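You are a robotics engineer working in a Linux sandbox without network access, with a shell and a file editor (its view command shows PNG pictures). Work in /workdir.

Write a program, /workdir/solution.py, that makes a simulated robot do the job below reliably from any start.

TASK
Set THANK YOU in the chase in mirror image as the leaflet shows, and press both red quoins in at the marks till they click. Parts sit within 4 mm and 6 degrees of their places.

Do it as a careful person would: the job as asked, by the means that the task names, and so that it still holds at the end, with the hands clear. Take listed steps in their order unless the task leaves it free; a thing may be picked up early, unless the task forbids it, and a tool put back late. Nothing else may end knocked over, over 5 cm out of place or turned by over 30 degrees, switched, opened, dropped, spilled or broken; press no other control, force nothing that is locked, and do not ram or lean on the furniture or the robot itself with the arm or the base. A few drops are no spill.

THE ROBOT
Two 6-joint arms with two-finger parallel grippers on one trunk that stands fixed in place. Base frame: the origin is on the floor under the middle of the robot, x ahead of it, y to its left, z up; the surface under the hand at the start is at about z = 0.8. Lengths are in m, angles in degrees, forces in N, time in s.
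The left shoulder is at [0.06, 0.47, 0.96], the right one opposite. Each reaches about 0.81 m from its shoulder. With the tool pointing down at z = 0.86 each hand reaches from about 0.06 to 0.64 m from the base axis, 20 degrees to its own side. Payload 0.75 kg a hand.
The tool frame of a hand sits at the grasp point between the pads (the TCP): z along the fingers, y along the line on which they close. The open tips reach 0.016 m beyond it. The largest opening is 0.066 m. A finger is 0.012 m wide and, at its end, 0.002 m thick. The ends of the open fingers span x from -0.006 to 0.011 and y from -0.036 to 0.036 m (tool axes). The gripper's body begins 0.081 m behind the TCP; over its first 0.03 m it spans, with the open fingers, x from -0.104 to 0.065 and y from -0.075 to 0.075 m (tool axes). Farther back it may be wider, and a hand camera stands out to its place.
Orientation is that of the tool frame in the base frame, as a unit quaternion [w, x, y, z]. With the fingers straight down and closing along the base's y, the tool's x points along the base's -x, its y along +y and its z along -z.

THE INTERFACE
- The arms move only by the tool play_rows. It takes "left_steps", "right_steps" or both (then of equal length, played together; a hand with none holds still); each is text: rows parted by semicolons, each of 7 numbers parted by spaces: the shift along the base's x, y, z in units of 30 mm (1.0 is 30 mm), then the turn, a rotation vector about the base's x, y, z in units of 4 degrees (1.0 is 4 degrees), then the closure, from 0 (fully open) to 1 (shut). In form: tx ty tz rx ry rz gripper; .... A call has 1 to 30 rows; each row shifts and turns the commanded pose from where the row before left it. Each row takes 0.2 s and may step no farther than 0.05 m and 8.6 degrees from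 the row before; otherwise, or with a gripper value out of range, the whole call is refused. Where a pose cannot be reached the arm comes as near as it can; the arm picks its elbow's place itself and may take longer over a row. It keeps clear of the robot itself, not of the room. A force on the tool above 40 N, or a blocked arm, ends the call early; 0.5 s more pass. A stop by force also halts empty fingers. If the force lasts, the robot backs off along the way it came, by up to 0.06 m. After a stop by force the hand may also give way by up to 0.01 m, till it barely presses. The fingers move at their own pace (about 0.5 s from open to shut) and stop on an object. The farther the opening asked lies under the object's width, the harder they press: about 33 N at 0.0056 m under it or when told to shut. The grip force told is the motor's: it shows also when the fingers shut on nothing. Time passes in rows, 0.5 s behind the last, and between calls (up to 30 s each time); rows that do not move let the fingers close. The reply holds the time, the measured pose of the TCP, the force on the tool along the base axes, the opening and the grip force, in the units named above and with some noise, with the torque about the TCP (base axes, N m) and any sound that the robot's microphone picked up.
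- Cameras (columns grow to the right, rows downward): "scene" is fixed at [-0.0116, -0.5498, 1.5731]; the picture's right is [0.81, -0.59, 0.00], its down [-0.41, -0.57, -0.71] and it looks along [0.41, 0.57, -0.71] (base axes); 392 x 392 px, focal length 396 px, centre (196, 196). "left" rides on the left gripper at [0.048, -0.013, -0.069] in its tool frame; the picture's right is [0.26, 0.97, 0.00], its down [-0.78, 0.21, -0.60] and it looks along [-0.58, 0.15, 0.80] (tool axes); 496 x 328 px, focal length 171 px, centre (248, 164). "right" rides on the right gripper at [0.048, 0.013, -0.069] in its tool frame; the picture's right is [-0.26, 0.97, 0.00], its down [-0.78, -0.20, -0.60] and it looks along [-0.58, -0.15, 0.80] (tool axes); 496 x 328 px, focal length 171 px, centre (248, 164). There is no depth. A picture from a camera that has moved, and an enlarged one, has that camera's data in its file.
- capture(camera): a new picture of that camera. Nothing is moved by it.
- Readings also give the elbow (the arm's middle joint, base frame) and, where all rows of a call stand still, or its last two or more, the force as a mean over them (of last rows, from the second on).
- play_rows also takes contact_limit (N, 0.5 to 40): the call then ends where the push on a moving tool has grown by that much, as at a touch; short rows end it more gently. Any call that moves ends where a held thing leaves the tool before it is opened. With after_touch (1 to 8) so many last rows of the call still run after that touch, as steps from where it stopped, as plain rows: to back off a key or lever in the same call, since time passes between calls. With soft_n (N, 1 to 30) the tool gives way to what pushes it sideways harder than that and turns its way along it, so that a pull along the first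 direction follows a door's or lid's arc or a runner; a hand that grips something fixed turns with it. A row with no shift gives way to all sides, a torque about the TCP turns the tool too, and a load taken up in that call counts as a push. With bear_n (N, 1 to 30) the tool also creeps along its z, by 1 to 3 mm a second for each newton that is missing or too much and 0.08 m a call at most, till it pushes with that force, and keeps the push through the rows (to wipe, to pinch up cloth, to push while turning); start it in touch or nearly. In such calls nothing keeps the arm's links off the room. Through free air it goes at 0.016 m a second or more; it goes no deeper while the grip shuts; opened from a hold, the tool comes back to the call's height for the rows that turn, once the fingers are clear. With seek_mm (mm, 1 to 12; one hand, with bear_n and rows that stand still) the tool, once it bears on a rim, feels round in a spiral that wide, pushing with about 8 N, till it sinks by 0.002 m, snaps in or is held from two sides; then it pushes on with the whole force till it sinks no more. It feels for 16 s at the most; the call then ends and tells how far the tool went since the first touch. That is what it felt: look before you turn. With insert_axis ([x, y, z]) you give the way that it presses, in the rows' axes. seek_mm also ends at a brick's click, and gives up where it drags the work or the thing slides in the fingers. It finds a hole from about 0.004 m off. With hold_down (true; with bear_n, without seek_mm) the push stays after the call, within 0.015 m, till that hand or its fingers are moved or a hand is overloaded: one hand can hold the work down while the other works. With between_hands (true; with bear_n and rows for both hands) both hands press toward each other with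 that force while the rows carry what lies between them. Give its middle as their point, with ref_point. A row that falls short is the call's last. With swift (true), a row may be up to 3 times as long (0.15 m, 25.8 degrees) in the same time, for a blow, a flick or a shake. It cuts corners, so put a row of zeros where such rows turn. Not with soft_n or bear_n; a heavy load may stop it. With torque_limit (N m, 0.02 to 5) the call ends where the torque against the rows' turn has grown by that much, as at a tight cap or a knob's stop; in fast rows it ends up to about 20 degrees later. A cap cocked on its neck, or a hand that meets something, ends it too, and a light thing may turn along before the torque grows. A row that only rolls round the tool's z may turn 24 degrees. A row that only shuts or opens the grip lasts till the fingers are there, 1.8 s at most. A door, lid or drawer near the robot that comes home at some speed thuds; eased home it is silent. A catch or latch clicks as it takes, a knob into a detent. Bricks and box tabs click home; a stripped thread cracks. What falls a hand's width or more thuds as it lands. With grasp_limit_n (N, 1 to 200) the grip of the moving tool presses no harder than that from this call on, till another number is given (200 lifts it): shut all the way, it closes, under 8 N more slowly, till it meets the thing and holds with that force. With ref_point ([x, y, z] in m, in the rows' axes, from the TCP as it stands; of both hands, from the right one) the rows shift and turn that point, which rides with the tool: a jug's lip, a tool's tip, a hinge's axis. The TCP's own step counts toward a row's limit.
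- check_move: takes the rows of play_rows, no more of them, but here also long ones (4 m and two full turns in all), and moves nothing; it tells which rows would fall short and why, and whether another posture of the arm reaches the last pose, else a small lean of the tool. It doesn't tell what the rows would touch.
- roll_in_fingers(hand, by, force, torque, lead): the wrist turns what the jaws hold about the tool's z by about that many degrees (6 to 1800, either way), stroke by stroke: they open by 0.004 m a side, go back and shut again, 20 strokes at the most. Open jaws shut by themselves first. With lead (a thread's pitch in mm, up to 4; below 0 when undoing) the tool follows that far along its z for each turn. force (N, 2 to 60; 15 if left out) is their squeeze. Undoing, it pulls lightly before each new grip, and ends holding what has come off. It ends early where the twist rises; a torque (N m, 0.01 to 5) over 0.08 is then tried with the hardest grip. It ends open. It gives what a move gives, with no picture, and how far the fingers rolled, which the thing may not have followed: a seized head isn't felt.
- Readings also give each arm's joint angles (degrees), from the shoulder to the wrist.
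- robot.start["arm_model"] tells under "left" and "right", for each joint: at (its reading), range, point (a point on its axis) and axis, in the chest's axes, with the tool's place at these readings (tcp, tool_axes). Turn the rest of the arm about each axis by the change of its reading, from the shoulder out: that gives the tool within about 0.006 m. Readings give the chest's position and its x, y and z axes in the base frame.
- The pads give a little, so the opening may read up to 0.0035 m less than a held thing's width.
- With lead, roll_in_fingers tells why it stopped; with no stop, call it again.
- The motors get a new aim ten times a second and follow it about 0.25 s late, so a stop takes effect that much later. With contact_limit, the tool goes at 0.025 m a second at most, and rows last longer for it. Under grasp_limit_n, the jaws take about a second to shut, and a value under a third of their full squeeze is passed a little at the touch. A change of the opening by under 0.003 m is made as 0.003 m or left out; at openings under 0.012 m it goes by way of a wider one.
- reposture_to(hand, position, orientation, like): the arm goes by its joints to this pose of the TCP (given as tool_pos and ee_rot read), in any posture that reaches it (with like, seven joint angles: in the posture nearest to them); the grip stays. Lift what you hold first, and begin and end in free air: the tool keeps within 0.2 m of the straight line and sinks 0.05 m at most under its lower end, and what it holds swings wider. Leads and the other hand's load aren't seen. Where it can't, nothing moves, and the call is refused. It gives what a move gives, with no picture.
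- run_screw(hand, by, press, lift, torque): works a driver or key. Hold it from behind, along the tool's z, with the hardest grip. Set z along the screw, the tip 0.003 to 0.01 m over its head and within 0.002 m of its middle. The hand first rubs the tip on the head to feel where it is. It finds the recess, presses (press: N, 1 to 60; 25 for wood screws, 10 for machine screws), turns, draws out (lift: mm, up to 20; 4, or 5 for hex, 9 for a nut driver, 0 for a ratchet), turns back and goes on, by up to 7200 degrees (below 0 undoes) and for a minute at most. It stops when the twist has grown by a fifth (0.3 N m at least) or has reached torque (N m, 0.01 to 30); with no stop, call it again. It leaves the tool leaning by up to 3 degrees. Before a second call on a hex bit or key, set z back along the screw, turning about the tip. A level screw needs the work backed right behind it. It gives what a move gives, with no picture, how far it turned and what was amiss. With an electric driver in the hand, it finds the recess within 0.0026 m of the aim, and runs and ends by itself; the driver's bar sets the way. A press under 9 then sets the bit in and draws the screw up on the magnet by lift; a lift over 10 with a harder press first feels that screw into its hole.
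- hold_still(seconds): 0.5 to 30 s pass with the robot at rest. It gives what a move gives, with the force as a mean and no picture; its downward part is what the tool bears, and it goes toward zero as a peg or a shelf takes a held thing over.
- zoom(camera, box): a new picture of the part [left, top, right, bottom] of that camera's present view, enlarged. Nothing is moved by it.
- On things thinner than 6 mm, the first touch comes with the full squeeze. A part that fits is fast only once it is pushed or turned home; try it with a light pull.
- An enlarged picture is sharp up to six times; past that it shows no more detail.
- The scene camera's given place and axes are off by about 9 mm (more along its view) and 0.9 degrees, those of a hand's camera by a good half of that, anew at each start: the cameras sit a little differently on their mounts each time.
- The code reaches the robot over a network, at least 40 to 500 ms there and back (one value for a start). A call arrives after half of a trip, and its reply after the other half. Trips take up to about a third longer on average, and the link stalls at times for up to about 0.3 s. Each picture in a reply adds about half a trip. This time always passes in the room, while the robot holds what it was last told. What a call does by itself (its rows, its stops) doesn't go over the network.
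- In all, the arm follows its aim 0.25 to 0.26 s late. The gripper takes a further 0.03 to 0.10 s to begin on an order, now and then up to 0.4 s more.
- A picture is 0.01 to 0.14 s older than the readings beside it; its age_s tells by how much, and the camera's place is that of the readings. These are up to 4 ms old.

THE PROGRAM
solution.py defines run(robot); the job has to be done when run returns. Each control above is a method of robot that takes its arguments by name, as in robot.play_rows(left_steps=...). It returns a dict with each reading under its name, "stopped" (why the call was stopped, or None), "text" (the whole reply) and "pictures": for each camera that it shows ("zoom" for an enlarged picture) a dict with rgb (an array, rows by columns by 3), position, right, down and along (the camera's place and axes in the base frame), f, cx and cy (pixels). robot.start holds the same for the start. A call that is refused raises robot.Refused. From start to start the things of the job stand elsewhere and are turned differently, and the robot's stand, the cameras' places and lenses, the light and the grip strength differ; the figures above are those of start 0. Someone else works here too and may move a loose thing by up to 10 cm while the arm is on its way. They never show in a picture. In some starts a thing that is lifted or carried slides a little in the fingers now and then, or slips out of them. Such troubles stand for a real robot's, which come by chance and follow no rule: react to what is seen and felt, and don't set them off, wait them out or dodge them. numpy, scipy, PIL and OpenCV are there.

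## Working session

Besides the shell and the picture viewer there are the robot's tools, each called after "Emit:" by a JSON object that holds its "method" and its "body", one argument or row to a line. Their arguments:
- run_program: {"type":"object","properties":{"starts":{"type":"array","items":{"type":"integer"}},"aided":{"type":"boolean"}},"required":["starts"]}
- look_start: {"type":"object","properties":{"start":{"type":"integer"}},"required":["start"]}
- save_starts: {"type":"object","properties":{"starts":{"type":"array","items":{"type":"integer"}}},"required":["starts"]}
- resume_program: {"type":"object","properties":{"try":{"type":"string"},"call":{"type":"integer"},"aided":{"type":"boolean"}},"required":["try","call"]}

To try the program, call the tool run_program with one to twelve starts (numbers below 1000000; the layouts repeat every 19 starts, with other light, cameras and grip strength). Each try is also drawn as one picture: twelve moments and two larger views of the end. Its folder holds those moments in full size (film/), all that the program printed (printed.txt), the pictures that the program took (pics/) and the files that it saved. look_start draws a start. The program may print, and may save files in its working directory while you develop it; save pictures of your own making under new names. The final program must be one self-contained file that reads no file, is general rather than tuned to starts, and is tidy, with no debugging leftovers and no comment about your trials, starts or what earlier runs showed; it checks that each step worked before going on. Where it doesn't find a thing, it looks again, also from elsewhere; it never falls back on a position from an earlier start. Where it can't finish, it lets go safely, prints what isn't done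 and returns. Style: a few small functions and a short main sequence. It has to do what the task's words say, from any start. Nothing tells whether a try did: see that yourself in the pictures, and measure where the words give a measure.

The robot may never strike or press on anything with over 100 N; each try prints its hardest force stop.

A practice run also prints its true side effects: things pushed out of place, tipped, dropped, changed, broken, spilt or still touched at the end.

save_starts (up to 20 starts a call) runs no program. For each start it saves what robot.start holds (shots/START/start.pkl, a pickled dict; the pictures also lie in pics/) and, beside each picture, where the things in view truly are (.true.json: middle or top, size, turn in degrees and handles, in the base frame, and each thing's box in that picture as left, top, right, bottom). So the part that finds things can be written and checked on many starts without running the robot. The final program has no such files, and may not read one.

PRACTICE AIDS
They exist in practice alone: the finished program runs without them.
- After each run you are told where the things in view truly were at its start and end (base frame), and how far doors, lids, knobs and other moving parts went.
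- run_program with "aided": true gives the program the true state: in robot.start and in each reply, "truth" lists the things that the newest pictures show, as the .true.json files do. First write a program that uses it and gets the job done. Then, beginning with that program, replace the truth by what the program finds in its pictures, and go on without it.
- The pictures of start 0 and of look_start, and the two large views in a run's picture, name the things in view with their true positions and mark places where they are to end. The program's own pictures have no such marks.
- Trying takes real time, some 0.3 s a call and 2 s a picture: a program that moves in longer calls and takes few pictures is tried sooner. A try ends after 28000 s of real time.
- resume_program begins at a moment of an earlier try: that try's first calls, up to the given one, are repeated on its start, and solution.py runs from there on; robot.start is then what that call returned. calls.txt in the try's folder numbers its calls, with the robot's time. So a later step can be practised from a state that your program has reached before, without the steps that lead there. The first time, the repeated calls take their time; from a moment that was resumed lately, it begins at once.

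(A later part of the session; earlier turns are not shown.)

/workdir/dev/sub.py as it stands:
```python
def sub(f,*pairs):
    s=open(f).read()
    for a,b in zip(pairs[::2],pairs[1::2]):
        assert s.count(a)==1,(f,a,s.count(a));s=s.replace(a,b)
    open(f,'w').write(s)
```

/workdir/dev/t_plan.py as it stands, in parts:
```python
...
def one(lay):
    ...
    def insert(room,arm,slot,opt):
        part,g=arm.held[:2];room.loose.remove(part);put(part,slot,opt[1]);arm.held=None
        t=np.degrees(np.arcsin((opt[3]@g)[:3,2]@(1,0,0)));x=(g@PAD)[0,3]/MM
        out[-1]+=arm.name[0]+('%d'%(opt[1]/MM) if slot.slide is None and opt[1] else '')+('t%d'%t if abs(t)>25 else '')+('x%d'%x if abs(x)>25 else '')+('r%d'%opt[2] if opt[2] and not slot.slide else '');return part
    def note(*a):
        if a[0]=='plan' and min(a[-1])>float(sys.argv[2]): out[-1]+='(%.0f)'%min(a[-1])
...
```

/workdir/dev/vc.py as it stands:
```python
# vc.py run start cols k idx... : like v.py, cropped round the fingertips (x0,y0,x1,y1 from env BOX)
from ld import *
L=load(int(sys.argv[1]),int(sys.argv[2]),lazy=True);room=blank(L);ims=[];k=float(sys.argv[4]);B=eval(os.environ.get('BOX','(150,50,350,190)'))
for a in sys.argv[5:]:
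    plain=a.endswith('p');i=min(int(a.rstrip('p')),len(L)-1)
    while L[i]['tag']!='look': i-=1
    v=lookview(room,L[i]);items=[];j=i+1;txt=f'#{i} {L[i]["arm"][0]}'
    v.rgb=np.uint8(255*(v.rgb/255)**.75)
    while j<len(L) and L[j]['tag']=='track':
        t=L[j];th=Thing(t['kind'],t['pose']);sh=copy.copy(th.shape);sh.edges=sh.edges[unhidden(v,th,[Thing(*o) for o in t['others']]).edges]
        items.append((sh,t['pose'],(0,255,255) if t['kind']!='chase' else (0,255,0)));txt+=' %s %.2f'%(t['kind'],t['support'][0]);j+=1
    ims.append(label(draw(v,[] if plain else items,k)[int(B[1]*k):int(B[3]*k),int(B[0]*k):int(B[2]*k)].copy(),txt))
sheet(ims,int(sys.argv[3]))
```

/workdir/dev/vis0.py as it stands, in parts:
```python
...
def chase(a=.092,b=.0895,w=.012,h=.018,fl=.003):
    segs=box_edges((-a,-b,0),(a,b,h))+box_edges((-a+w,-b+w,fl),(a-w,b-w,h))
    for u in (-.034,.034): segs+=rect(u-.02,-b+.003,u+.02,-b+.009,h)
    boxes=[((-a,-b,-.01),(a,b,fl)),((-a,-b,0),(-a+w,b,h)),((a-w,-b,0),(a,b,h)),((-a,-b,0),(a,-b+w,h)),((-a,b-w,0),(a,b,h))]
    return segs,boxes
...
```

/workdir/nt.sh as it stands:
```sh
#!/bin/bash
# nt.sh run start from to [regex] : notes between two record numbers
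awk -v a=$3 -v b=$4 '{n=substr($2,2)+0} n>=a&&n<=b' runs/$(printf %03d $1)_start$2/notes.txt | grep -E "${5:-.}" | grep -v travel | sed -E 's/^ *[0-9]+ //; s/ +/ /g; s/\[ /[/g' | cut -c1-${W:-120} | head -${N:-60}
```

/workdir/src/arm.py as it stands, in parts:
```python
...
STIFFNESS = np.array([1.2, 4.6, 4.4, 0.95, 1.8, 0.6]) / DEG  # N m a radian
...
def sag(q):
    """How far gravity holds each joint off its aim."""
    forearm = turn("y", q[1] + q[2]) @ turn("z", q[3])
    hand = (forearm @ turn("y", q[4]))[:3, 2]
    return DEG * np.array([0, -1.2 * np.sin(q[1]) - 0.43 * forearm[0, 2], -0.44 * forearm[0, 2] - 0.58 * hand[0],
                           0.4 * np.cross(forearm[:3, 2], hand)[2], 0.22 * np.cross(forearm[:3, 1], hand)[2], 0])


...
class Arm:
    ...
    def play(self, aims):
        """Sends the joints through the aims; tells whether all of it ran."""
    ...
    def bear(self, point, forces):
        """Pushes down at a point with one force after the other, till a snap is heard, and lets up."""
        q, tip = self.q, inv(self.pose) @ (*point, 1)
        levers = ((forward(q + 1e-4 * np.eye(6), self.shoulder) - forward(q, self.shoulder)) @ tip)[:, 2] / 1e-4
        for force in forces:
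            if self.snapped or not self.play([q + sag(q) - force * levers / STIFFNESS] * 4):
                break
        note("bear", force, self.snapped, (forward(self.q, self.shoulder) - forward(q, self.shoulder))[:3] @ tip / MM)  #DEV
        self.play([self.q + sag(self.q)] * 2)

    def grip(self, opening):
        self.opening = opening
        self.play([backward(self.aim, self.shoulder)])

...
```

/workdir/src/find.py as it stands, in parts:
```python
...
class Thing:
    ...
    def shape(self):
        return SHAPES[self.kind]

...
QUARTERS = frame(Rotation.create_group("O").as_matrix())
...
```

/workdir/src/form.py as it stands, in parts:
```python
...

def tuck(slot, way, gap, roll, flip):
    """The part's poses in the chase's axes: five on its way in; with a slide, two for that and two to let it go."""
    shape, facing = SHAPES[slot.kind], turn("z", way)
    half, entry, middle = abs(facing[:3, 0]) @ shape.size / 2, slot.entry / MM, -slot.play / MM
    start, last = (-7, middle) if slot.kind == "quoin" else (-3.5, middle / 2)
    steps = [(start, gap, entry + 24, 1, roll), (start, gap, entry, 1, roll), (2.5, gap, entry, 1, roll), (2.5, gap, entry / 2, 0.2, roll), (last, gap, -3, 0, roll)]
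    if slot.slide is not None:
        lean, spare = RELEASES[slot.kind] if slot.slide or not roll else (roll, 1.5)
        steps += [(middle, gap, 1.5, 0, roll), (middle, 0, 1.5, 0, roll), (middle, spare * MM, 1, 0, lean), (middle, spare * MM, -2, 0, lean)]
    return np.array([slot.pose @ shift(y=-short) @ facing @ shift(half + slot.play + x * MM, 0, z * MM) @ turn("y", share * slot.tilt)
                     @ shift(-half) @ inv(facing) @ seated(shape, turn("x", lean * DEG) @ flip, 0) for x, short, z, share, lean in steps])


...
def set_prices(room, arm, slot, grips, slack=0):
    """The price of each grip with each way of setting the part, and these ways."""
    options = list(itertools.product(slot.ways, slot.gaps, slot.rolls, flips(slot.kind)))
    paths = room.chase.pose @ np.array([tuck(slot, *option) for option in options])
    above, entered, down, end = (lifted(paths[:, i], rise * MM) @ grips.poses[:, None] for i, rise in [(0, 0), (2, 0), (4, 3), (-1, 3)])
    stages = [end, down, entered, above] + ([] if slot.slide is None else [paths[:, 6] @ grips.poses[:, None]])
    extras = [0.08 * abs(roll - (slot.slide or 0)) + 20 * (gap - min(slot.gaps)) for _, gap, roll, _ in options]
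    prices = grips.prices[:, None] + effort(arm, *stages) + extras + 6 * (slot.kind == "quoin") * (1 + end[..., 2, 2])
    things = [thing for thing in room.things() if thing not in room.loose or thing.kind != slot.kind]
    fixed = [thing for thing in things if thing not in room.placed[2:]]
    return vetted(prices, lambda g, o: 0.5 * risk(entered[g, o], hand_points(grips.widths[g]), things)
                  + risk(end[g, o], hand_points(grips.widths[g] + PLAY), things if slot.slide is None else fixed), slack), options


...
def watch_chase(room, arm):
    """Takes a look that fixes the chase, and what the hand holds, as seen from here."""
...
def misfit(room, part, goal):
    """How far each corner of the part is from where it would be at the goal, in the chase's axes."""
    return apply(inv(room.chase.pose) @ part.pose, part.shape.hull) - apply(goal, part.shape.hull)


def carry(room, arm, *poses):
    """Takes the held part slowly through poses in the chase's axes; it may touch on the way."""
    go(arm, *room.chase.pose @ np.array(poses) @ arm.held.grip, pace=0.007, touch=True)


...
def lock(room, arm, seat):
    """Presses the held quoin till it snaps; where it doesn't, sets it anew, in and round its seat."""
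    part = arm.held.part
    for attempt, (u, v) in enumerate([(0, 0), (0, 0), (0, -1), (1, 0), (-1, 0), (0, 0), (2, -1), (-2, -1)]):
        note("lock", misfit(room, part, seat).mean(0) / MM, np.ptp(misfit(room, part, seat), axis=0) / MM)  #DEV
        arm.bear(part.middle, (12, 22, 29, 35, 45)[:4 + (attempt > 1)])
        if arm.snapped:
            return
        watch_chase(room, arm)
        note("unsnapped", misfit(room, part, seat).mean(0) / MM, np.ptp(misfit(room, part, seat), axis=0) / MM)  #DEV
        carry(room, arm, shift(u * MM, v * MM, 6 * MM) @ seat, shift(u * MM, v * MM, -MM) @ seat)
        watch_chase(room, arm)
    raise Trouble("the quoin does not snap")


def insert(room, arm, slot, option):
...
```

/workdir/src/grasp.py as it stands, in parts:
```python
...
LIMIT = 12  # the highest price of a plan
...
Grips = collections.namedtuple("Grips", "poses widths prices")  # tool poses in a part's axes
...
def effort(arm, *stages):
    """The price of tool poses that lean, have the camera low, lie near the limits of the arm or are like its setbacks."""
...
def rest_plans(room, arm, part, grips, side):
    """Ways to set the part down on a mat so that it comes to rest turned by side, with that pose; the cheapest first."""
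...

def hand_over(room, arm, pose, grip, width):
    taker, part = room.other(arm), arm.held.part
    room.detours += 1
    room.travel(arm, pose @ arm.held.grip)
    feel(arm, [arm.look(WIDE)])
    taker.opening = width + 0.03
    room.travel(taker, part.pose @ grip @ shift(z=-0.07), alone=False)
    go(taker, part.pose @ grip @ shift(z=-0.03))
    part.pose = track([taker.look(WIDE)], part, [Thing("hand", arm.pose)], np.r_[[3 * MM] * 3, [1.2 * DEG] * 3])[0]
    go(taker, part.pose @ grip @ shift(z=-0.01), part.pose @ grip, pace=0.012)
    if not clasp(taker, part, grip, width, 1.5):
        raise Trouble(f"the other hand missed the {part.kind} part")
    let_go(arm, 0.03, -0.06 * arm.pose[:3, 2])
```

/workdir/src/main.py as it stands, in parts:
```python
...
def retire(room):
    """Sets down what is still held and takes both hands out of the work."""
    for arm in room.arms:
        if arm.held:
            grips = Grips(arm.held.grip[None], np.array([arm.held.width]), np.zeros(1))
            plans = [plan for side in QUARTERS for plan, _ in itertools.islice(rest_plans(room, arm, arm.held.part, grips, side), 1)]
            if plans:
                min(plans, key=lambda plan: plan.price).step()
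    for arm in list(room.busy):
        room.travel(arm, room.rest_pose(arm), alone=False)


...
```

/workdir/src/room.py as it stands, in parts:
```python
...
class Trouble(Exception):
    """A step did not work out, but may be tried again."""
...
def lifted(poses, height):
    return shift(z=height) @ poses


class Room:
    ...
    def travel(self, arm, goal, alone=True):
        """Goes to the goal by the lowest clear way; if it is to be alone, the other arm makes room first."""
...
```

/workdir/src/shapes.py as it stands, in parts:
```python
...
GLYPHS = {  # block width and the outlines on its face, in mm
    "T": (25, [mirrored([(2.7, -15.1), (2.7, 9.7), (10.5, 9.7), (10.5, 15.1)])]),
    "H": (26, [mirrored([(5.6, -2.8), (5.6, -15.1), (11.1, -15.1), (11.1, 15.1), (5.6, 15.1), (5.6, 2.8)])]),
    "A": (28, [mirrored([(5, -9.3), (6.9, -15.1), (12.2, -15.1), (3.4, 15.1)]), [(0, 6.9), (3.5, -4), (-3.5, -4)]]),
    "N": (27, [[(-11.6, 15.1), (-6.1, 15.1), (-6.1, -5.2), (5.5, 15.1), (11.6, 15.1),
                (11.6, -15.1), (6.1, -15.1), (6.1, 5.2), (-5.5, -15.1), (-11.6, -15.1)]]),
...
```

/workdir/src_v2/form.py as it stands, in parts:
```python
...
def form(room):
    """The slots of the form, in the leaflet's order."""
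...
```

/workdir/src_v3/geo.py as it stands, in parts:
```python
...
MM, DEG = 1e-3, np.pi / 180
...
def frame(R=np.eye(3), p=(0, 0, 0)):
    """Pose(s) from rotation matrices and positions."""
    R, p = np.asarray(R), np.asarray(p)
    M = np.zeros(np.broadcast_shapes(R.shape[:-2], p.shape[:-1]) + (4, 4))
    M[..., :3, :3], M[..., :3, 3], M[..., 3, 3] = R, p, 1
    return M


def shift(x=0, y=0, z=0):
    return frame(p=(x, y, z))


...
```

View /workdir/tmp/a.png

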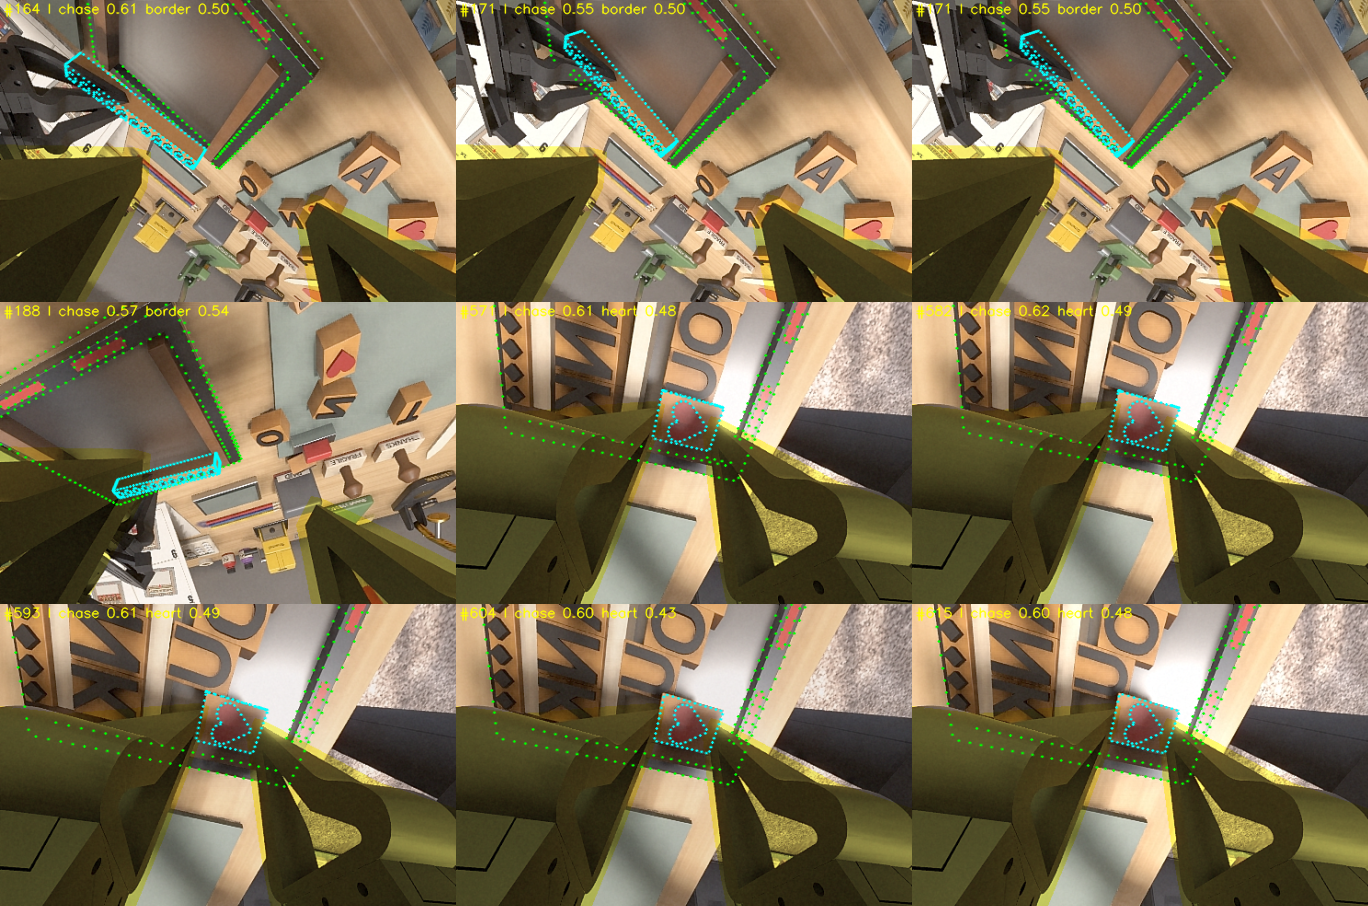

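```bash
cd /workdir && cat > tmp/e.py <<'EOF'
import sys;sys.path.insert(0,'dev')
from sub import sub
sub('src/form.py',
'''def tuck(slot, way, gap, roll, flip):
''','''def tuck(slot, way, gap, roll, flip, setbacks=0):
''',
'''    start, last = (-7, middle) if slot.kind == "quoin" else (-3.5, middle / 2)
    steps = [(start, gap, entry + 24, 1, roll), (start, gap, entry, 1, roll), (2.5, gap, entry, 1, roll), (2.5, gap, entry / 2, 0.2, roll), (last, gap, -3, 0, roll)]
''','''    start, push = -6.5 - min(setbacks, 3), 3 + 0.75 * min(setbacks, 3)
    last = middle if slot.kind == "quoin" else middle / 2
    steps = [(start, gap, entry + 24, 1, roll), (start, gap, entry, 1, roll), (push, gap, entry, 1, roll), (push, gap, entry / 2, 0.2, roll), (last, gap, -3, 0, roll)]
''',
'''    prices = grips.prices[:, None] + effort(arm, *stages) + extras + 6 * (slot.kind == "quoin") * (1 + end[..., 2, 2])
''','''    prices = grips.prices[:, None] + effort(arm, *stages) + extras
    if slot.kind == "quoin":  # held by its ends, or aslant, it would tip over when pressed
        prices += 7 * (grips.widths[:, None] > 0.02) + 5 * (1 + end[..., 2, 2])
''',
'''    """Presses the held quoin till it snaps; where it doesn't, sets it anew, in and round its seat."""
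    part = arm.held.part
    for attempt, (u, v) in enumerate([(0, 0), (0, 0), (0, -1), (1, 0), (-1, 0), (0, 0), (2, -1), (-2, -1)]):
        note("lock", misfit(room, part, seat).mean(0) / MM, np.ptp(misfit(room, part, seat), axis=0) / MM)  #DEV
        arm.bear(part.middle, (12, 22, 29, 35, 45)[:4 + (attempt > 1)])
        if arm.snapped:
            return
        watch_chase(room, arm)
        note("unsnapped", misfit(room, part, seat).mean(0) / MM, np.ptp(misfit(room, part, seat), axis=0) / MM)  #DEV
        carry(room, arm, shift(u * MM, v * MM, 6 * MM) @ seat, shift(u * MM, v * MM, -MM) @ seat)
        watch_chase(room, arm)
    raise Trouble("the quoin does not snap")
''','''    """Sets the held quoin on its seat and presses it till it snaps; where it doesn't, tries beside the seat."""
    part, lead = arm.held.part, np.zeros(3)
    for attempt, (u, v) in enumerate([(0, 0), (0, 0), (0, -1), (1, 0), (-1, 0), (0, 1)]):
        goal = shift(u * MM, v * MM) @ seat
        for tolerance in np.array([1.3, 1.6, 2, 2.5, 3]) * MM:
            off = misfit(room, part, goal)
            note("lock", off.mean(0) / MM, np.ptp(off, axis=0) / MM)  #DEV
            if norm(off.mean(0)[:2]) < tolerance and not (attempt and tolerance < 1.5 * MM):
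                break
            lead = np.clip(lead - 0.4 * off.mean(0) * (1, 1, 0), -2 * MM, 2 * MM)
            carry(room, arm, frame(p=lead + (0, 0, 6 * MM)) @ goal, frame(p=lead - (0, 0, MM)) @ goal)
            watch_chase(room, arm)
        if misfit(room, part, goal)[:, 2].max() > 6 * MM or not arm.bear(part.middle, (12, 22, 29, 35, 45)[:4 + (attempt > 1)]) or arm.snapped:
            break
        watch_chase(room, arm)
    if not arm.snapped:
        carry(room, arm, lifted(seat, 0.015), lifted(seat, 0.04))
        put_aside(room, arm)
        raise Trouble("the quoin does not snap")
''',
'''tuck(slot, *option)
    room.travel(arm, room.chase.pose @ path[0] @ planned)
    if part.shape.stick:
''','''tuck(slot, *option, len(arm.setbacks))
    room.travel(arm, room.chase.pose @ path[0] @ planned)
    if part.kind not in GLYPHS:
''')
sub('src/arm.py',
'''        """Pushes down at a point with one force after the other, till a snap is heard, and lets up."""
''','''        """Pushes down at a point with one force after the other, till a snap is heard, and lets up; tells whether the point stood firm."""
''',
'''            if self.snapped or not self.play([q + sag(q) - force * levers / STIFFNESS] * 4):
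                break
''','''            ran = self.play([q + sag(q) - force * levers / STIFFNESS] * 4)
            firm = (abs(self.pose @ tip - (*point, 1))[:3] < np.array([5, 5, 9]) * MM).all()
            note("force", force, (self.pose @ tip - (*point, 1))[:3] / MM)  #DEV
            if self.snapped or not (ran and firm):
                break
''',
'''        self.play([self.q + sag(self.q)] * 2)
''','''        self.play([self.q + sag(self.q)] * 2)
        return firm
''')
sub('src/grasp.py',
'''def hand_over(room''','''def put_aside(room, arm):
    """Sets the held part down on a mat, upright if that can be done."""
    grips = Grips(arm.held.grip[None], np.array([arm.held.width]), np.zeros(1))
    for side in QUARTERS[np.argsort(-QUARTERS[:, 2, 2], kind="stable")[:20]]:
        for plan, _ in rest_plans(room, arm, arm.held.part, grips, side):
            return plan.step()


def hand_over(room''')
sub('src/main.py','''            grips = Grips(arm.held.grip[None], np.array([arm.held.width]), np.zeros(1))
            plans = [plan for side in QUARTERS for plan, _ in itertools.islice(rest_plans(room, arm, arm.held.part, grips, side), 1)]
            if plans:
                min(plans, key=lambda plan: plan.price).step()
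''','''            put_aside(room, arm)
''')
sub('dev/t_plan.py',"+('r%d'%opt[2]","+('W' if part.kind=='quoin' and arm.width>.02 else '')+('r%d'%opt[2]")
EOF
python3 tmp/e.py && ./mk.sh src/main.py && python3 dev/t_plan.py "range(19)" 5 | sed -E 's/ .* (bl:)/ \1/'
```

```text
1 bl:r qu:l qu:(6)Sl
0 bl:r qu:l qu:Sl
2 bl:r qu:(8)(7)Sl qu:(9)(7)Sl
3 bl:r qu:Sl qu:Sl
5 bl:rx-33 qu:Sl qu:Sl
4 bl:Hlx33 qu:(9)(8)L(6)(5)Slt-29 qu:(10)(8)L(6)Sl
7 bl:r qu:Sl qu:(8)(8)L(7)(5)Sl
6 bl:(6)(5)Hlx33 qu:(8)(8)LSl qu:(8)(8)L(5)Sl
9 bl:r qu:Sl qu:(7)(7)Sl
10 bl:r qu:Sl qu:Sl
8 bl:Hlx33 qu:l qu:(5)Sl
12 bl:r qu:Sl qu:(9)(6)Slt29
13 bl:r qu:l qu:(8)(8)L(6)(5)Sl
11 bl:rt-29 qu:Sl qu:(8)(8)LSl
15 bl:r qu:l qu:Sl
14 bl:r qu:(8)(8)LSl qu:(9)(8)L(6)Sl
16 bl:r qu:Sl qu:Sl
18 bl:r qu:Sl qu:Sl
17 bl:r qu:Sl qu:(9)(6)Slt29
```

```bash
cd /workdir && cat > tmp/e.py <<'EOF'
import sys;sys.path.insert(0,'dev')
from sub import sub
sub('src/form.py',
'''        for tolerance in np.array([1.3, 1.6, 2, 2.5, 3]) * MM:
''','''        for tolerance in np.array([0, 1.3, 1.6, 2, 2.5, 3])[attempt == 0:] * MM:
''',
'''            if norm(off.mean(0)[:2]) < tolerance and not (attempt and tolerance < 1.5 * MM):
''','''            if arm.snapped or norm(off.mean(0)[:2]) < tolerance:
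''')
EOF
python3 tmp/e.py && ./mk.sh src/main.py && cat > st.sh <<'EOF'
#!/bin/bash
# st.sh run : troubles of every start of a run
for d in runs/$(printf %03d $1)_start*; do s=${d##*start}; echo "== $s ($((s%19))) $(tail -n 2 $d/printed.txt | cut -c1-150 | tr '\n' ' ')"; N=9999 W=${W:-90} ./nt.sh $1 $s 0 99999 "${2:-TROUBLE|HEARD.*stopped|Traceback|face [a-z]+ 0}|=====" | sed 's/HEARD (stopped in row [0-9]* //; s/the force on the tool passed its limit/LIMIT/; s/ (the readings.*//; s/TROUBLE the//; s/ part / /' | awk '/=====/{h=$3" "$4":";next}{if(h)printf "\n%s",h;h="";printf " %s;",$0}END{print ""}' | cut -c1-${C:-600}; done
EOF
chmod +x st.sh
```

```text
(no output)
```

Emit:
{"method": "run_program", "body": {
  "starts": [156,160,146,147,150,138]
}}

```text
start 156: the program ran to its end; ended at 1325 s after 589 calls; force stops 0; side effects: none; picture: runs/030_start156/film.png
truly, at the start (base frame, m): printing chase middle [0.543, 0.021, 0.809], turned -179.0 degrees; letter t block middle [0.597, 0.395, 0.82], turned -151.0 degrees; letter h block middle [0.631, 0.299, 0.82], turned 60.0 degrees; letter a block middle [0.526, 0.268, 0.82], turned -163.0 degrees; letter n block middle [0.54, 0.416, 0.82], turned 157.0 degrees; letter k block middle [0.677, 0.21, 0.82], turned 97.0 degrees; heart block middle [0.481, 0.359, 0.82], turned -131.0 degrees; letter y block middle [0.696, 0.155, 0.816], turned 80.0 degrees; letter o block middle [0.471, 0.212, 0.818], turned -72.0 degrees; letter u block middle [0.453, 0.275, 0.813], turned 8.0 degrees; heart block middle [0.566, 0.478, 0.817], turned 9.0 degrees; long side stick middle [0.58, -0.13, 0.817], turned 0.0 degrees; long side stick middle [0.608, -0.329, 0.817], turned 179.0 degrees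; diamond border middle [0.459, -0.219, 0.806], turned 86.0 degrees; diamond border middle [0.58, -0.41, 0.82], turned 0.0 degrees; pale spacer stick middle [0.58, -0.17, 0.817], turned 0.0 degrees
truly, at the end (base frame, m): printing chase middle [0.553, 0.008, 0.809], turned -174.0 degrees; letter t block middle [0.503, -0.035, 0.82], turned -174.0 degrees; letter h block middle [0.529, -0.032, 0.82], turned 6.0 degrees; letter a block middle [0.555, -0.026, 0.82], turned -173.0 degrees; letter n block middle [0.583, -0.023, 0.82], turned -174.0 degrees; letter k block middle [0.61, -0.021, 0.82], turned -174.0 degrees; heart block middle [0.603, 0.047, 0.82], turned -174.0 degrees; letter y block middle [0.524, 0.04, 0.82], turned -174.0 degrees; letter o block middle [0.551, 0.042, 0.82], turned -174.0 degrees; letter u block middle [0.578, 0.043, 0.82], turned -174.0 degrees; heart block middle [0.516, 0.431, 0.825], turned 95.0 degrees; long side stick middle [0.626, 0.015, 0.817], turned 96.0 degrees; long side stick middle [0.48, 0.0, 0.817], turned -84.0 degrees; diamond border middle [0.459, -0.219, 0.806], turned 86.0 degrees; diamond border middle [0.561, -0.063, 0.82], turned 6.0 degrees; pale spacer stick middle [0.559, -0.052, 0.817], turned 6.0 degrees
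Not done: no heart part got to its place; 6 of 20 parts are not set, and the form is not locked.
14 1363

start 160: the program ran to its end; ended at 1549 s after 671 calls; force stops 0; side effects: none; picture: runs/030_start160/film.png
truly, at the start (base frame, m): printing chase middle [0.458, 0.015, 0.809], turned 174.0 degrees; letter t block middle [0.574, 0.292, 0.82], turned -40.0 degrees; letter h block middle [0.41, 0.198, 0.82], turned -3.0 degrees; letter a block middle [0.461, 0.274, 0.82], turned -19.0 degrees; letter n block middle [0.473, 0.459, 0.82], turned -24.0 degrees; letter k block middle [0.488, 0.348, 0.82], turned -94.0 degrees; heart block middle [0.509, 0.226, 0.82], turned -6.0 degrees; letter y block middle [0.4, 0.325, 0.82], turned 129.0 degrees; letter o block middle [0.505, 0.157, 0.819], turned -147.0 degrees; letter u block middle [0.609, 0.453, 0.814], turned 78.0 degrees; heart block middle [0.614, 0.239, 0.813], turned 14.0 degrees; long side stick middle [0.48, -0.13, 0.817], turned 0.0 degrees; long side stick middle [0.48, -0.33, 0.817], turned 0.0 degrees; diamond border middle [0.369, -0.309, 0.812], turned -91.0 degrees; diamond border middle [0.447, -0.446, 0.816], turned 164.0 degrees; pale spacer stick middle [0.42, -0.163, 0.817], turned -2.0 degrees
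truly, at the end (base frame, m): printing chase middle [0.494, -0.038, 0.809], turned -171.0 degrees; letter t block middle [0.447, -0.083, 0.82], turned -171.0 degrees; letter h block middle [0.473, -0.079, 0.82], turned -171.0 degrees; letter a block middle [0.499, -0.075, 0.82], turned -171.0 degrees; letter n block middle [0.527, -0.071, 0.82], turned -171.0 degrees; letter k block middle [0.553, -0.067, 0.82], turned -171.0 degrees; heart block middle [0.546, -0.023, 0.82], turned -171.0 degrees; letter y block middle [0.468, -0.035, 0.82], turned -171.0 degrees; letter o block middle [0.495, -0.031, 0.82], turned -171.0 degrees; letter u block middle [0.521, -0.027, 0.82], turned -171.0 degrees; heart block middle [0.441, -0.04, 0.82], turned -171.0 degrees; long side stick middle [0.567, -0.026, 0.817], turned 99.0 degrees; long side stick middle [0.421, -0.049, 0.817], turned -81.0 degrees; diamond border middle [0.488, 0.002, 0.82], turned 9.0 degrees; diamond border middle [0.506, -0.108, 0.82], turned 9.0 degrees; pale spacer stick middle [0.504, -0.097, 0.817], turned 9.0 degrees
20 1758

start 146: the program ran to its end; ended at 1241 s after 513 calls; force stops 0; side effects: none; picture: runs/030_start146/film.png
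truly, at the start (base frame, m): printing chase middle [0.525, 0.024, 0.809], turned -94.0 degrees; letter t block middle [0.527, 0.274, 0.82], turned -90.0 degrees; letter h block middle [0.419, 0.415, 0.818], turned 112.0 degrees; letter a block middle [0.64, 0.323, 0.817], turned 58.0 degrees; letter n block middle [0.412, 0.187, 0.816], turned -92.0 degrees; letter k block middle [0.492, 0.467, 0.82], turned 172.0 degrees; heart block middle [0.645, 0.396, 0.814], turned -169.0 degrees; letter y block middle [0.416, 0.281, 0.818], turned -69.0 degrees; letter o block middle [0.499, 0.338, 0.82], turned -46.0 degrees; letter u block middle [0.556, 0.368, 0.82], turned 33.0 degrees; heart block middle [0.478, 0.28, 0.82], turned -22.0 degrees; long side stick middle [0.462, -0.095, 0.806], turned -173.0 degrees; long side stick middle [0.515, -0.334, 0.817], turned 0.0 degrees; diamond border middle [0.514, -0.214, 0.82], turned 0.0 degrees; pale spacer stick middle [0.514, -0.174, 0.817], turned 0.0 degrees; pale spacer stick middle [0.417, -0.268, 0.817], turned -80.0 degrees
truly, at the end (base frame, m): printing chase middle [0.534, 0.031, 0.809], turned -92.0 degrees; letter t block middle [0.57, -0.023, 0.82], turned -92.0 degrees; letter h block middle [0.571, 0.002, 0.82], turned -92.0 degrees; letter a block middle [0.572, 0.029, 0.82], turned -92.0 degrees; letter n block middle [0.573, 0.057, 0.82], turned 88.0 degrees; letter k block middle [0.574, 0.083, 0.82], turned -92.0 degrees; heart block middle [0.53, 0.085, 0.82], turned -92.0 degrees; letter y block middle [0.527, 0.005, 0.82], turned -92.0 degrees; letter o block middle [0.528, 0.032, 0.82], turned 88.0 degrees; letter u block middle [0.529, 0.059, 0.82], turned -92.0 degrees; heart block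 middle [0.526, -0.022, 0.82], turned -92.0 degrees; long side stick middle [0.537, 0.104, 0.817], turned -2.0 degrees; long side stick middle [0.532, -0.043, 0.817], turned 178.0 degrees; diamond border middle [0.606, 0.029, 0.82], turned 88.0 degrees; diamond border middle [0.495, 0.033, 0.82], turned -92.0 degrees; pale spacer stick middle [0.55, 0.031, 0.817], turned 88.0 degrees
20 1383

start 147: the program ran to its end; ended at 1420 s after 603 calls; force stops 0; side effects: none; picture: runs/030_start147/film.png
truly, at the start (base frame, m): printing chase middle [0.506, 0.035, 0.809], turned -91.0 degrees; letter t block middle [0.398, 0.239, 0.812], turned -173.0 degrees; letter h block middle [0.413, 0.403, 0.812], turned 179.0 degrees; letter a block middle [0.642, 0.406, 0.817], turned -86.0 degrees; letter n block middle [0.542, 0.409, 0.82], turned 143.0 degrees; letter k block middle [0.621, 0.463, 0.82], turned -40.0 degrees; heart block middle [0.521, 0.2, 0.82], turned -85.0 degrees; letter y block middle [0.449, 0.498, 0.813], turned -78.0 degrees; letter o block middle [0.583, 0.219, 0.82], turned -29.0 degrees; letter u block middle [0.482, 0.369, 0.82], turned -157.0 degrees; heart block middle [0.475, 0.297, 0.82], turned 96.0 degrees; long side stick middle [0.57, -0.121, 0.817], turned 162.0 degrees; long side stick middle [0.53, -0.33, 0.817], turned 0.0 degrees; diamond border middle [0.53, -0.21, 0.82], turned 0.0 degrees; diamond border middle [0.548, -0.458, 0.806], turned -15.0 degrees; pale spacer stick middle [0.53, -0.17, 0.817], turned 0.0 degrees
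truly, at the end (base frame, m): printing chase middle [0.509, 0.036, 0.809], turned -90.0 degrees; letter t block middle [0.546, -0.017, 0.82], turned -90.0 degrees; letter h block middle [0.546, 0.008, 0.82], turned -90.0 degrees; letter a block middle [0.546, 0.035, 0.82], turned -90.0 degrees; letter n block middle [0.547, 0.063, 0.82], turned -90.0 degrees; letter k block middle [0.547, 0.089, 0.82], turned -90.0 degrees; heart block middle [0.503, 0.09, 0.82], turned -90.0 degrees; letter y block middle [0.502, 0.01, 0.82], turned -90.0 degrees; letter o block middle [0.502, 0.037, 0.82], turned -90.0 degrees; letter u block middle [0.503, 0.064, 0.82], turned -90.0 degrees; heart block middle [0.502, -0.017, 0.82], turned -90.0 degrees; long side stick middle [0.509, 0.109, 0.817], turned 0.0 degrees; long side stick middle [0.508, -0.038, 0.817], turned 180.0 degrees; diamond border middle [0.58, 0.037, 0.82], turned 90.0 degrees; diamond border middle [0.469, 0.037, 0.82], turned -90.0 degrees; pale spacer stick middle [0.568, 0.036, 0.817], turned 90.0 degrees
20 1543

start 150: the program ran to its end; ended at 1375 s after 540 calls; force stops 0; side effects: none; picture: runs/030_start150/film.png
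truly, at the start (base frame, m): printing chase middle [0.564, 0.025, 0.809], turned -90.0 degrees; letter t block middle [0.512, 0.374, 0.82], turned 101.0 degrees; letter h block middle [0.461, 0.451, 0.816], turned 3.0 degrees; letter a block middle [0.669, 0.355, 0.82], turned 147.0 degrees; letter n block middle [0.523, 0.454, 0.82], turned -132.0 degrees; letter k block middle [0.694, 0.47, 0.812], turned -169.0 degrees; heart block middle [0.473, 0.308, 0.82], turned -105.0 degrees; letter y block middle [0.622, 0.278, 0.82], turned -33.0 degrees; letter o block middle [0.563, 0.164, 0.82], turned 90.0 degrees; letter u block middle [0.58, 0.369, 0.82], turned -145.0 degrees; heart block middle [0.468, 0.216, 0.82], turned -67.0 degrees; long side stick middle [0.588, -0.147, 0.817], turned -2.0 degrees; long side stick middle [0.581, -0.347, 0.817], turned -2.0 degrees; diamond border middle [0.449, -0.274, 0.806], turned 96.0 degrees; diamond border middle [0.539, -0.44, 0.82], turned 174.0 degrees; pale spacer stick middle [0.586, -0.187, 0.817], turned -2.0 degrees
truly, at the end (base frame, m): printing chase middle [0.569, 0.027, 0.809], turned -89.0 degrees; letter t block middle [0.608, -0.025, 0.82], turned -89.0 degrees; letter h block middle [0.608, 0.0, 0.82], turned 91.0 degrees; letter a block middle [0.607, 0.027, 0.82], turned -89.0 degrees; letter n block middle [0.607, 0.055, 0.82], turned -89.0 degrees; letter k block middle [0.606, 0.081, 0.82], turned -89.0 degrees; heart block middle [0.564, -0.025, 0.82], turned -89.0 degrees; letter y block middle [0.564, 0.001, 0.82], turned -89.0 degrees; letter o block middle [0.563, 0.028, 0.82], turned 91.0 degrees; letter u block middle [0.563, 0.055, 0.82], turned -89.0 degrees; heart block middle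 [0.562, 0.081, 0.82], turned -89.0 degrees; long side stick middle [0.568, 0.101, 0.817], turned -179.0 degrees; long side stick middle [0.571, -0.046, 0.817], turned 1.0 degrees; diamond border middle [0.64, 0.028, 0.82], turned 91.0 degrees; diamond border middle [0.53, 0.027, 0.82], turned -89.0 degrees; pale spacer stick middle [0.629, 0.028, 0.817], turned 91.0 degrees
20 1514

start 138: the program ran to its end; ended at 1185 s after 547 calls; force stops 0; side effects: none; picture: runs/030_start138/film.png
truly, at the start (base frame, m): printing chase middle [0.417, 0.099, 0.809], turned -89.0 degrees; letter t block middle [0.46, 0.526, 0.82], turned 8.0 degrees; letter h block middle [0.421, 0.458, 0.82], turned -82.0 degrees; letter a block middle [0.379, 0.523, 0.82], turned -127.0 degrees; letter n block middle [0.471, 0.382, 0.82], turned -164.0 degrees; letter k block middle [0.476, 0.328, 0.82], turned -15.0 degrees; heart block middle [0.3, 0.504, 0.813], turned 86.0 degrees; letter y block middle [0.329, 0.347, 0.82], turned 135.0 degrees; letter o block middle [0.42, 0.579, 0.817], turned -13.0 degrees; letter u block middle [0.377, 0.599, 0.813], turned -107.0 degrees; heart block middle [0.353, 0.238, 0.816], turned -48.0 degrees; long side stick middle [0.427, -0.041, 0.817], turned -1.0 degrees; long side stick middle [0.424, -0.241, 0.817], turned -1.0 degrees; diamond border middle [0.303, -0.156, 0.806], turned -85.0 degrees; diamond border middle [0.391, -0.31, 0.82], turned 175.0 degrees; pale spacer stick middle [0.416, -0.126, 0.817], turned 48.0 degrees
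truly, at the end (base frame, m): printing chase middle [0.42, 0.102, 0.809], turned -90.0 degrees; letter t block middle [0.458, 0.048, 0.82], turned -90.0 degrees; letter h block middle [0.458, 0.074, 0.82], turned 90.0 degrees; letter a block middle [0.458, 0.101, 0.82], turned -90.0 degrees; letter n block middle [0.458, 0.128, 0.82], turned -90.0 degrees; letter k block middle [0.457, 0.155, 0.82], turned -90.0 degrees; heart block middle [0.413, 0.154, 0.82], turned -90.0 degrees; letter y block middle [0.414, 0.075, 0.82], turned -90.0 degrees; letter o block middle [0.414, 0.102, 0.82], turned -90.0 degrees; letter u block middle [0.414, 0.128, 0.82], turned -90.0 degrees; heart block middle [0.414, 0.048, 0.82], turned -90.0 degrees; long side stick middle [0.419, 0.174, 0.817], turned 0.0 degrees; long side stick middle [0.42, 0.028, 0.817], turned 0.0 degrees; diamond border middle [0.38, 0.101, 0.82], turned 90.0 degrees; diamond border middle [0.491, 0.102, 0.82], turned 90.0 degrees; pale spacer stick middle [0.392, 0.101, 0.817], turned -90.0 degrees
20 1319
```

```bash
cd /workdir; ./st.sh 30; for s in 160 146 147 150 138; do N=30 W=70 ./nt.sh 30 $s 0 99999 ' lock | bear ' | sed -E 's/([0-9]\.[0-9])[0-9]+/\1/g; s/\] \[.*/]/; s/^#[0-9]+ //' | tr '\n' ' '; echo; done
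```

```text
== 138 (5) 20 1319 

quoin 19: #805  quoin is not where it was;
== 146 (13) 20 1383 

spacer 9: #405  spacer did not go in;
== 147 (14) 20 1543 

A 6: #364 (left hand): the held thing left the tool; the commanded pose; #365  left arm was stopped;
== 150 (17) 20 1514 

blue 17: #695  blue did not go in;
== 156 (4) Not done: no heart part got to its place; 6 of 20 parts are not set, and the form is not locked. 14 1363 

side 1: #148  chase is not where it was;
K 4: #287  chase is not where it was;
== 160 (8) 20 1758 

spacer 9: #423  chase is not where it was; #457  chase is not where it was; #498  chase is not where it was; #532  chase is not where it was;
border 16: #824  border is not where it was;
lock [-1.1 3.0 2.2] lock [-0.0 0.3 2.1] bear 22 True [0.0 0.0 -1.5] lock [-0.2 0.1 2.1] bear 22 True [-0.6 0.7 -1.3] 
lock [-0.2 0.6 1.0] bear 29 True [0.1 0.5 -1.8] lock [-0.3 0.5 -0.6] bear 29 True [0.2 -0.0 -2.3 ] 
lock [0.2 1.2 1.8] bear 22 True [-0.5 0.8 -1.3] lock [0.6 1.3 1.7] lock [-0.0 1.0 1.6 ] bear 29 True [-0.0 0.3 -1.2] 
lock [2.0 1.8 2.3] lock [-1.0 -0.5 3.6] bear 35 True [0.2 0.2 -1.8] lock [1.7 1.2 1.4] lock [0.8 -0.2 2.7] bear 22 True [-0.3 1.1 -1.7] 
lock [1.1 1.8 1.4] lock [0.6 -0.7 2.4] bear 12 True [0.0 0.0 -0.0 ] lock [1.7 1.7 -0.5] lock [0.1 -0.0 3.1] bear 29 True [-0.2 -0.0 -1.9 ] 
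```

View /workdir/runs/030_start160/film.png

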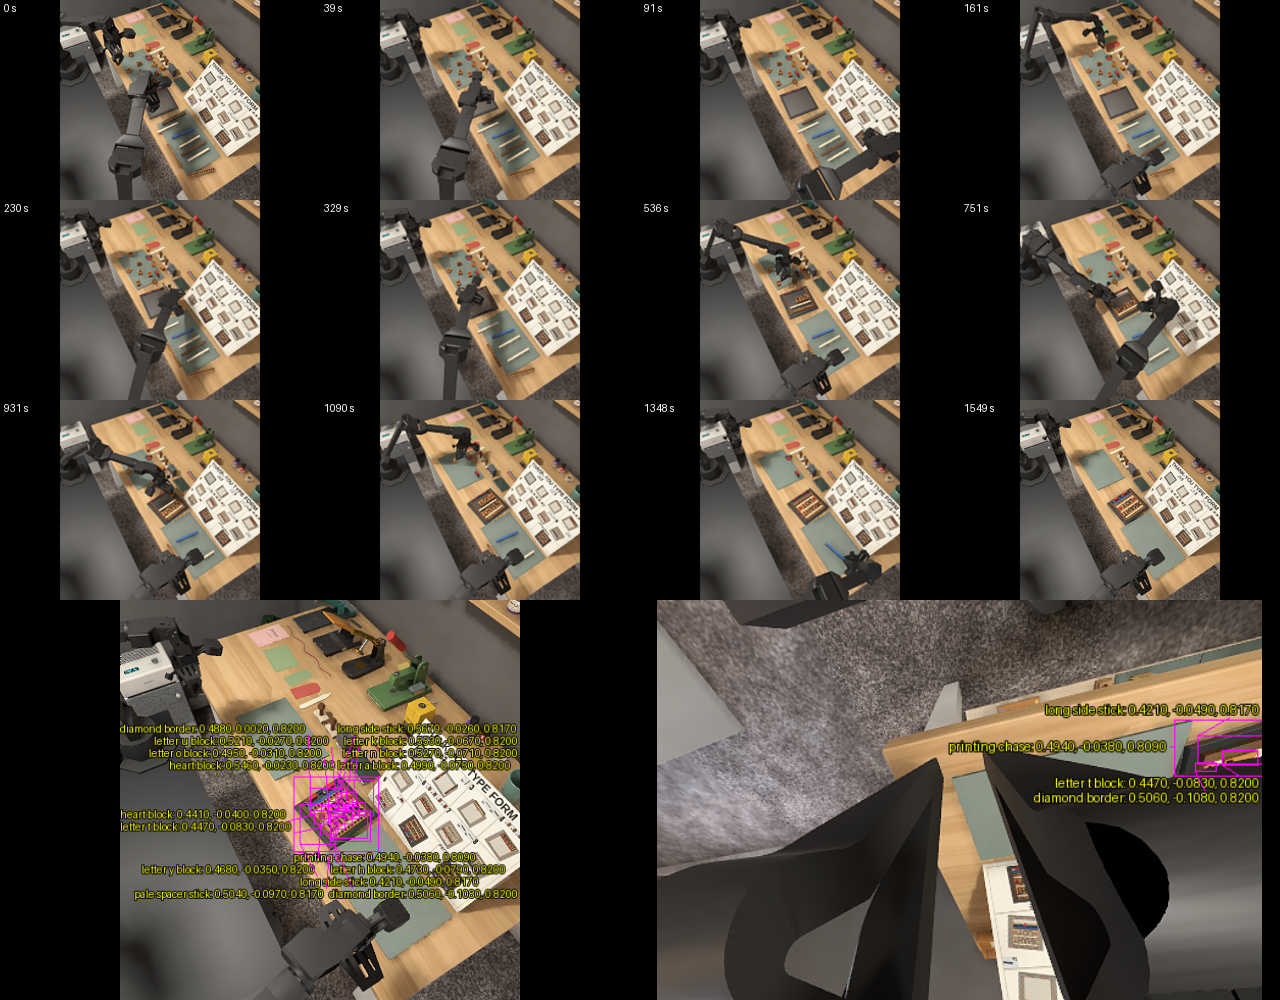

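```bash
cd /workdir && N=40 W=140 ./nt.sh 30 160 385 570 'plan|inserted|slid|JUMP|TROUBLE|flat|=====' | sed -E 's/([0-9]\.[0-9]{2})[0-9]+/\1/g; s/gain.*\]//'; echo; N=22 W=140 ./nt.sh 30 156 0 9999 '=====' | tail -n 2; grep -n "===== heart 14" runs/030_start156/notes.txt; N=24 W=140 ./nt.sh 30 156 640 760 'plan|inserted|slid|JUMP|TROUBLE|flat|====='
```

```text
#389 plan spacer left insert (0.81)
#405 inserted spacer (3.14 0.05 15) rise 2.17 3.57 [0.4 -3.6 5.2 -0.4 -0.7 0.4]
#412 slid 4.97 6.93
#419 slid 5.02 5.80
#422 track chase [-2.1 3.7 -6.6 -0.7 -2. 3.5] 0.51  JUMP1
#423 TROUBLE the chase is not where it was
#431 flat [0.46 -0.00 0.80] (0.60 0.39 255.28)
#431 plan spacer left insert (1.17)
#446 inserted spacer (3.14 0.05 15) rise -0.58 0.52 [0.4 -3.8 2.1 -1.7 -0.4 0.3]
#453 slid 6.38 7.23
#456 track chase [-1. 4. -6. -1. -0.1 2.4] 0.56  JUMP1
#457 TROUBLE the chase is not where it was
#465 flat [0.46 -0.01 0.79] (0.55 0.32 292.73)
#465 plan spacer left insert (1.63)
#480 inserted spacer (3.14 0.05 15) rise -0.13 0.39 [0.3 -1.6 2.8 -0.3 -0.3 0.5]
#487 slid 5.69 6.42
#494 slid 5.28 6.73
#497 track chase [-0.9 6.6 -7.4 -1.6 3.4 0.2] 0.51  JUMP1
#498 TROUBLE the chase is not where it was
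#506 flat [0.48 -0.03 0.79] (0.56 0.40 279.38)
#506 plan spacer left insert (2.25)
#521 inserted spacer (3.14 0.05 15) rise -0.15 1.17 [0.6 -3. 2.9 -1.7 -0.5 0.2]
#528 slid 5.09 6.32
#531 track chase [-0.9 5.8 -6.2 -0.9 -0. 1.5] 0.51  JUMP1
#532 TROUBLE the chase is not where it was
#540 flat [0.48 -0.04 0.80] (0.53 0.29 316.11)
#540 plan spacer left hand_over (3.22)
#551 plan spacer right insert (0.45)
#567 inserted spacer (0 0.05 15) rise 0.90 2.14 [-0.4 2.6 4. 1.1 0.5 0.3]

#571 ===== Y 13
#614 ===== heart 14
438: 1030 #614 ===== heart 14
#641 plan heart left set_down (8.071)
#650 plan heart left set_down (9.000)
#659 plan heart left set_down (9.000)
#668 plan heart left set_down (10.000)
#677 plan heart left set_down (10.001)
#686 plan heart left set_down (11.000)
#695 plan heart left set_down (11.000)
#704 plan heart left set_down (12.000)
#713 plan heart left set_down (12.000)
#722 plan heart left set_down (13.000)
#731 plan heart left set_down (13.000)
#740 plan heart left set_down (14.000)
#749 plan heart left set_down (14.000)
#758 plan heart left set_down (15.000)
```

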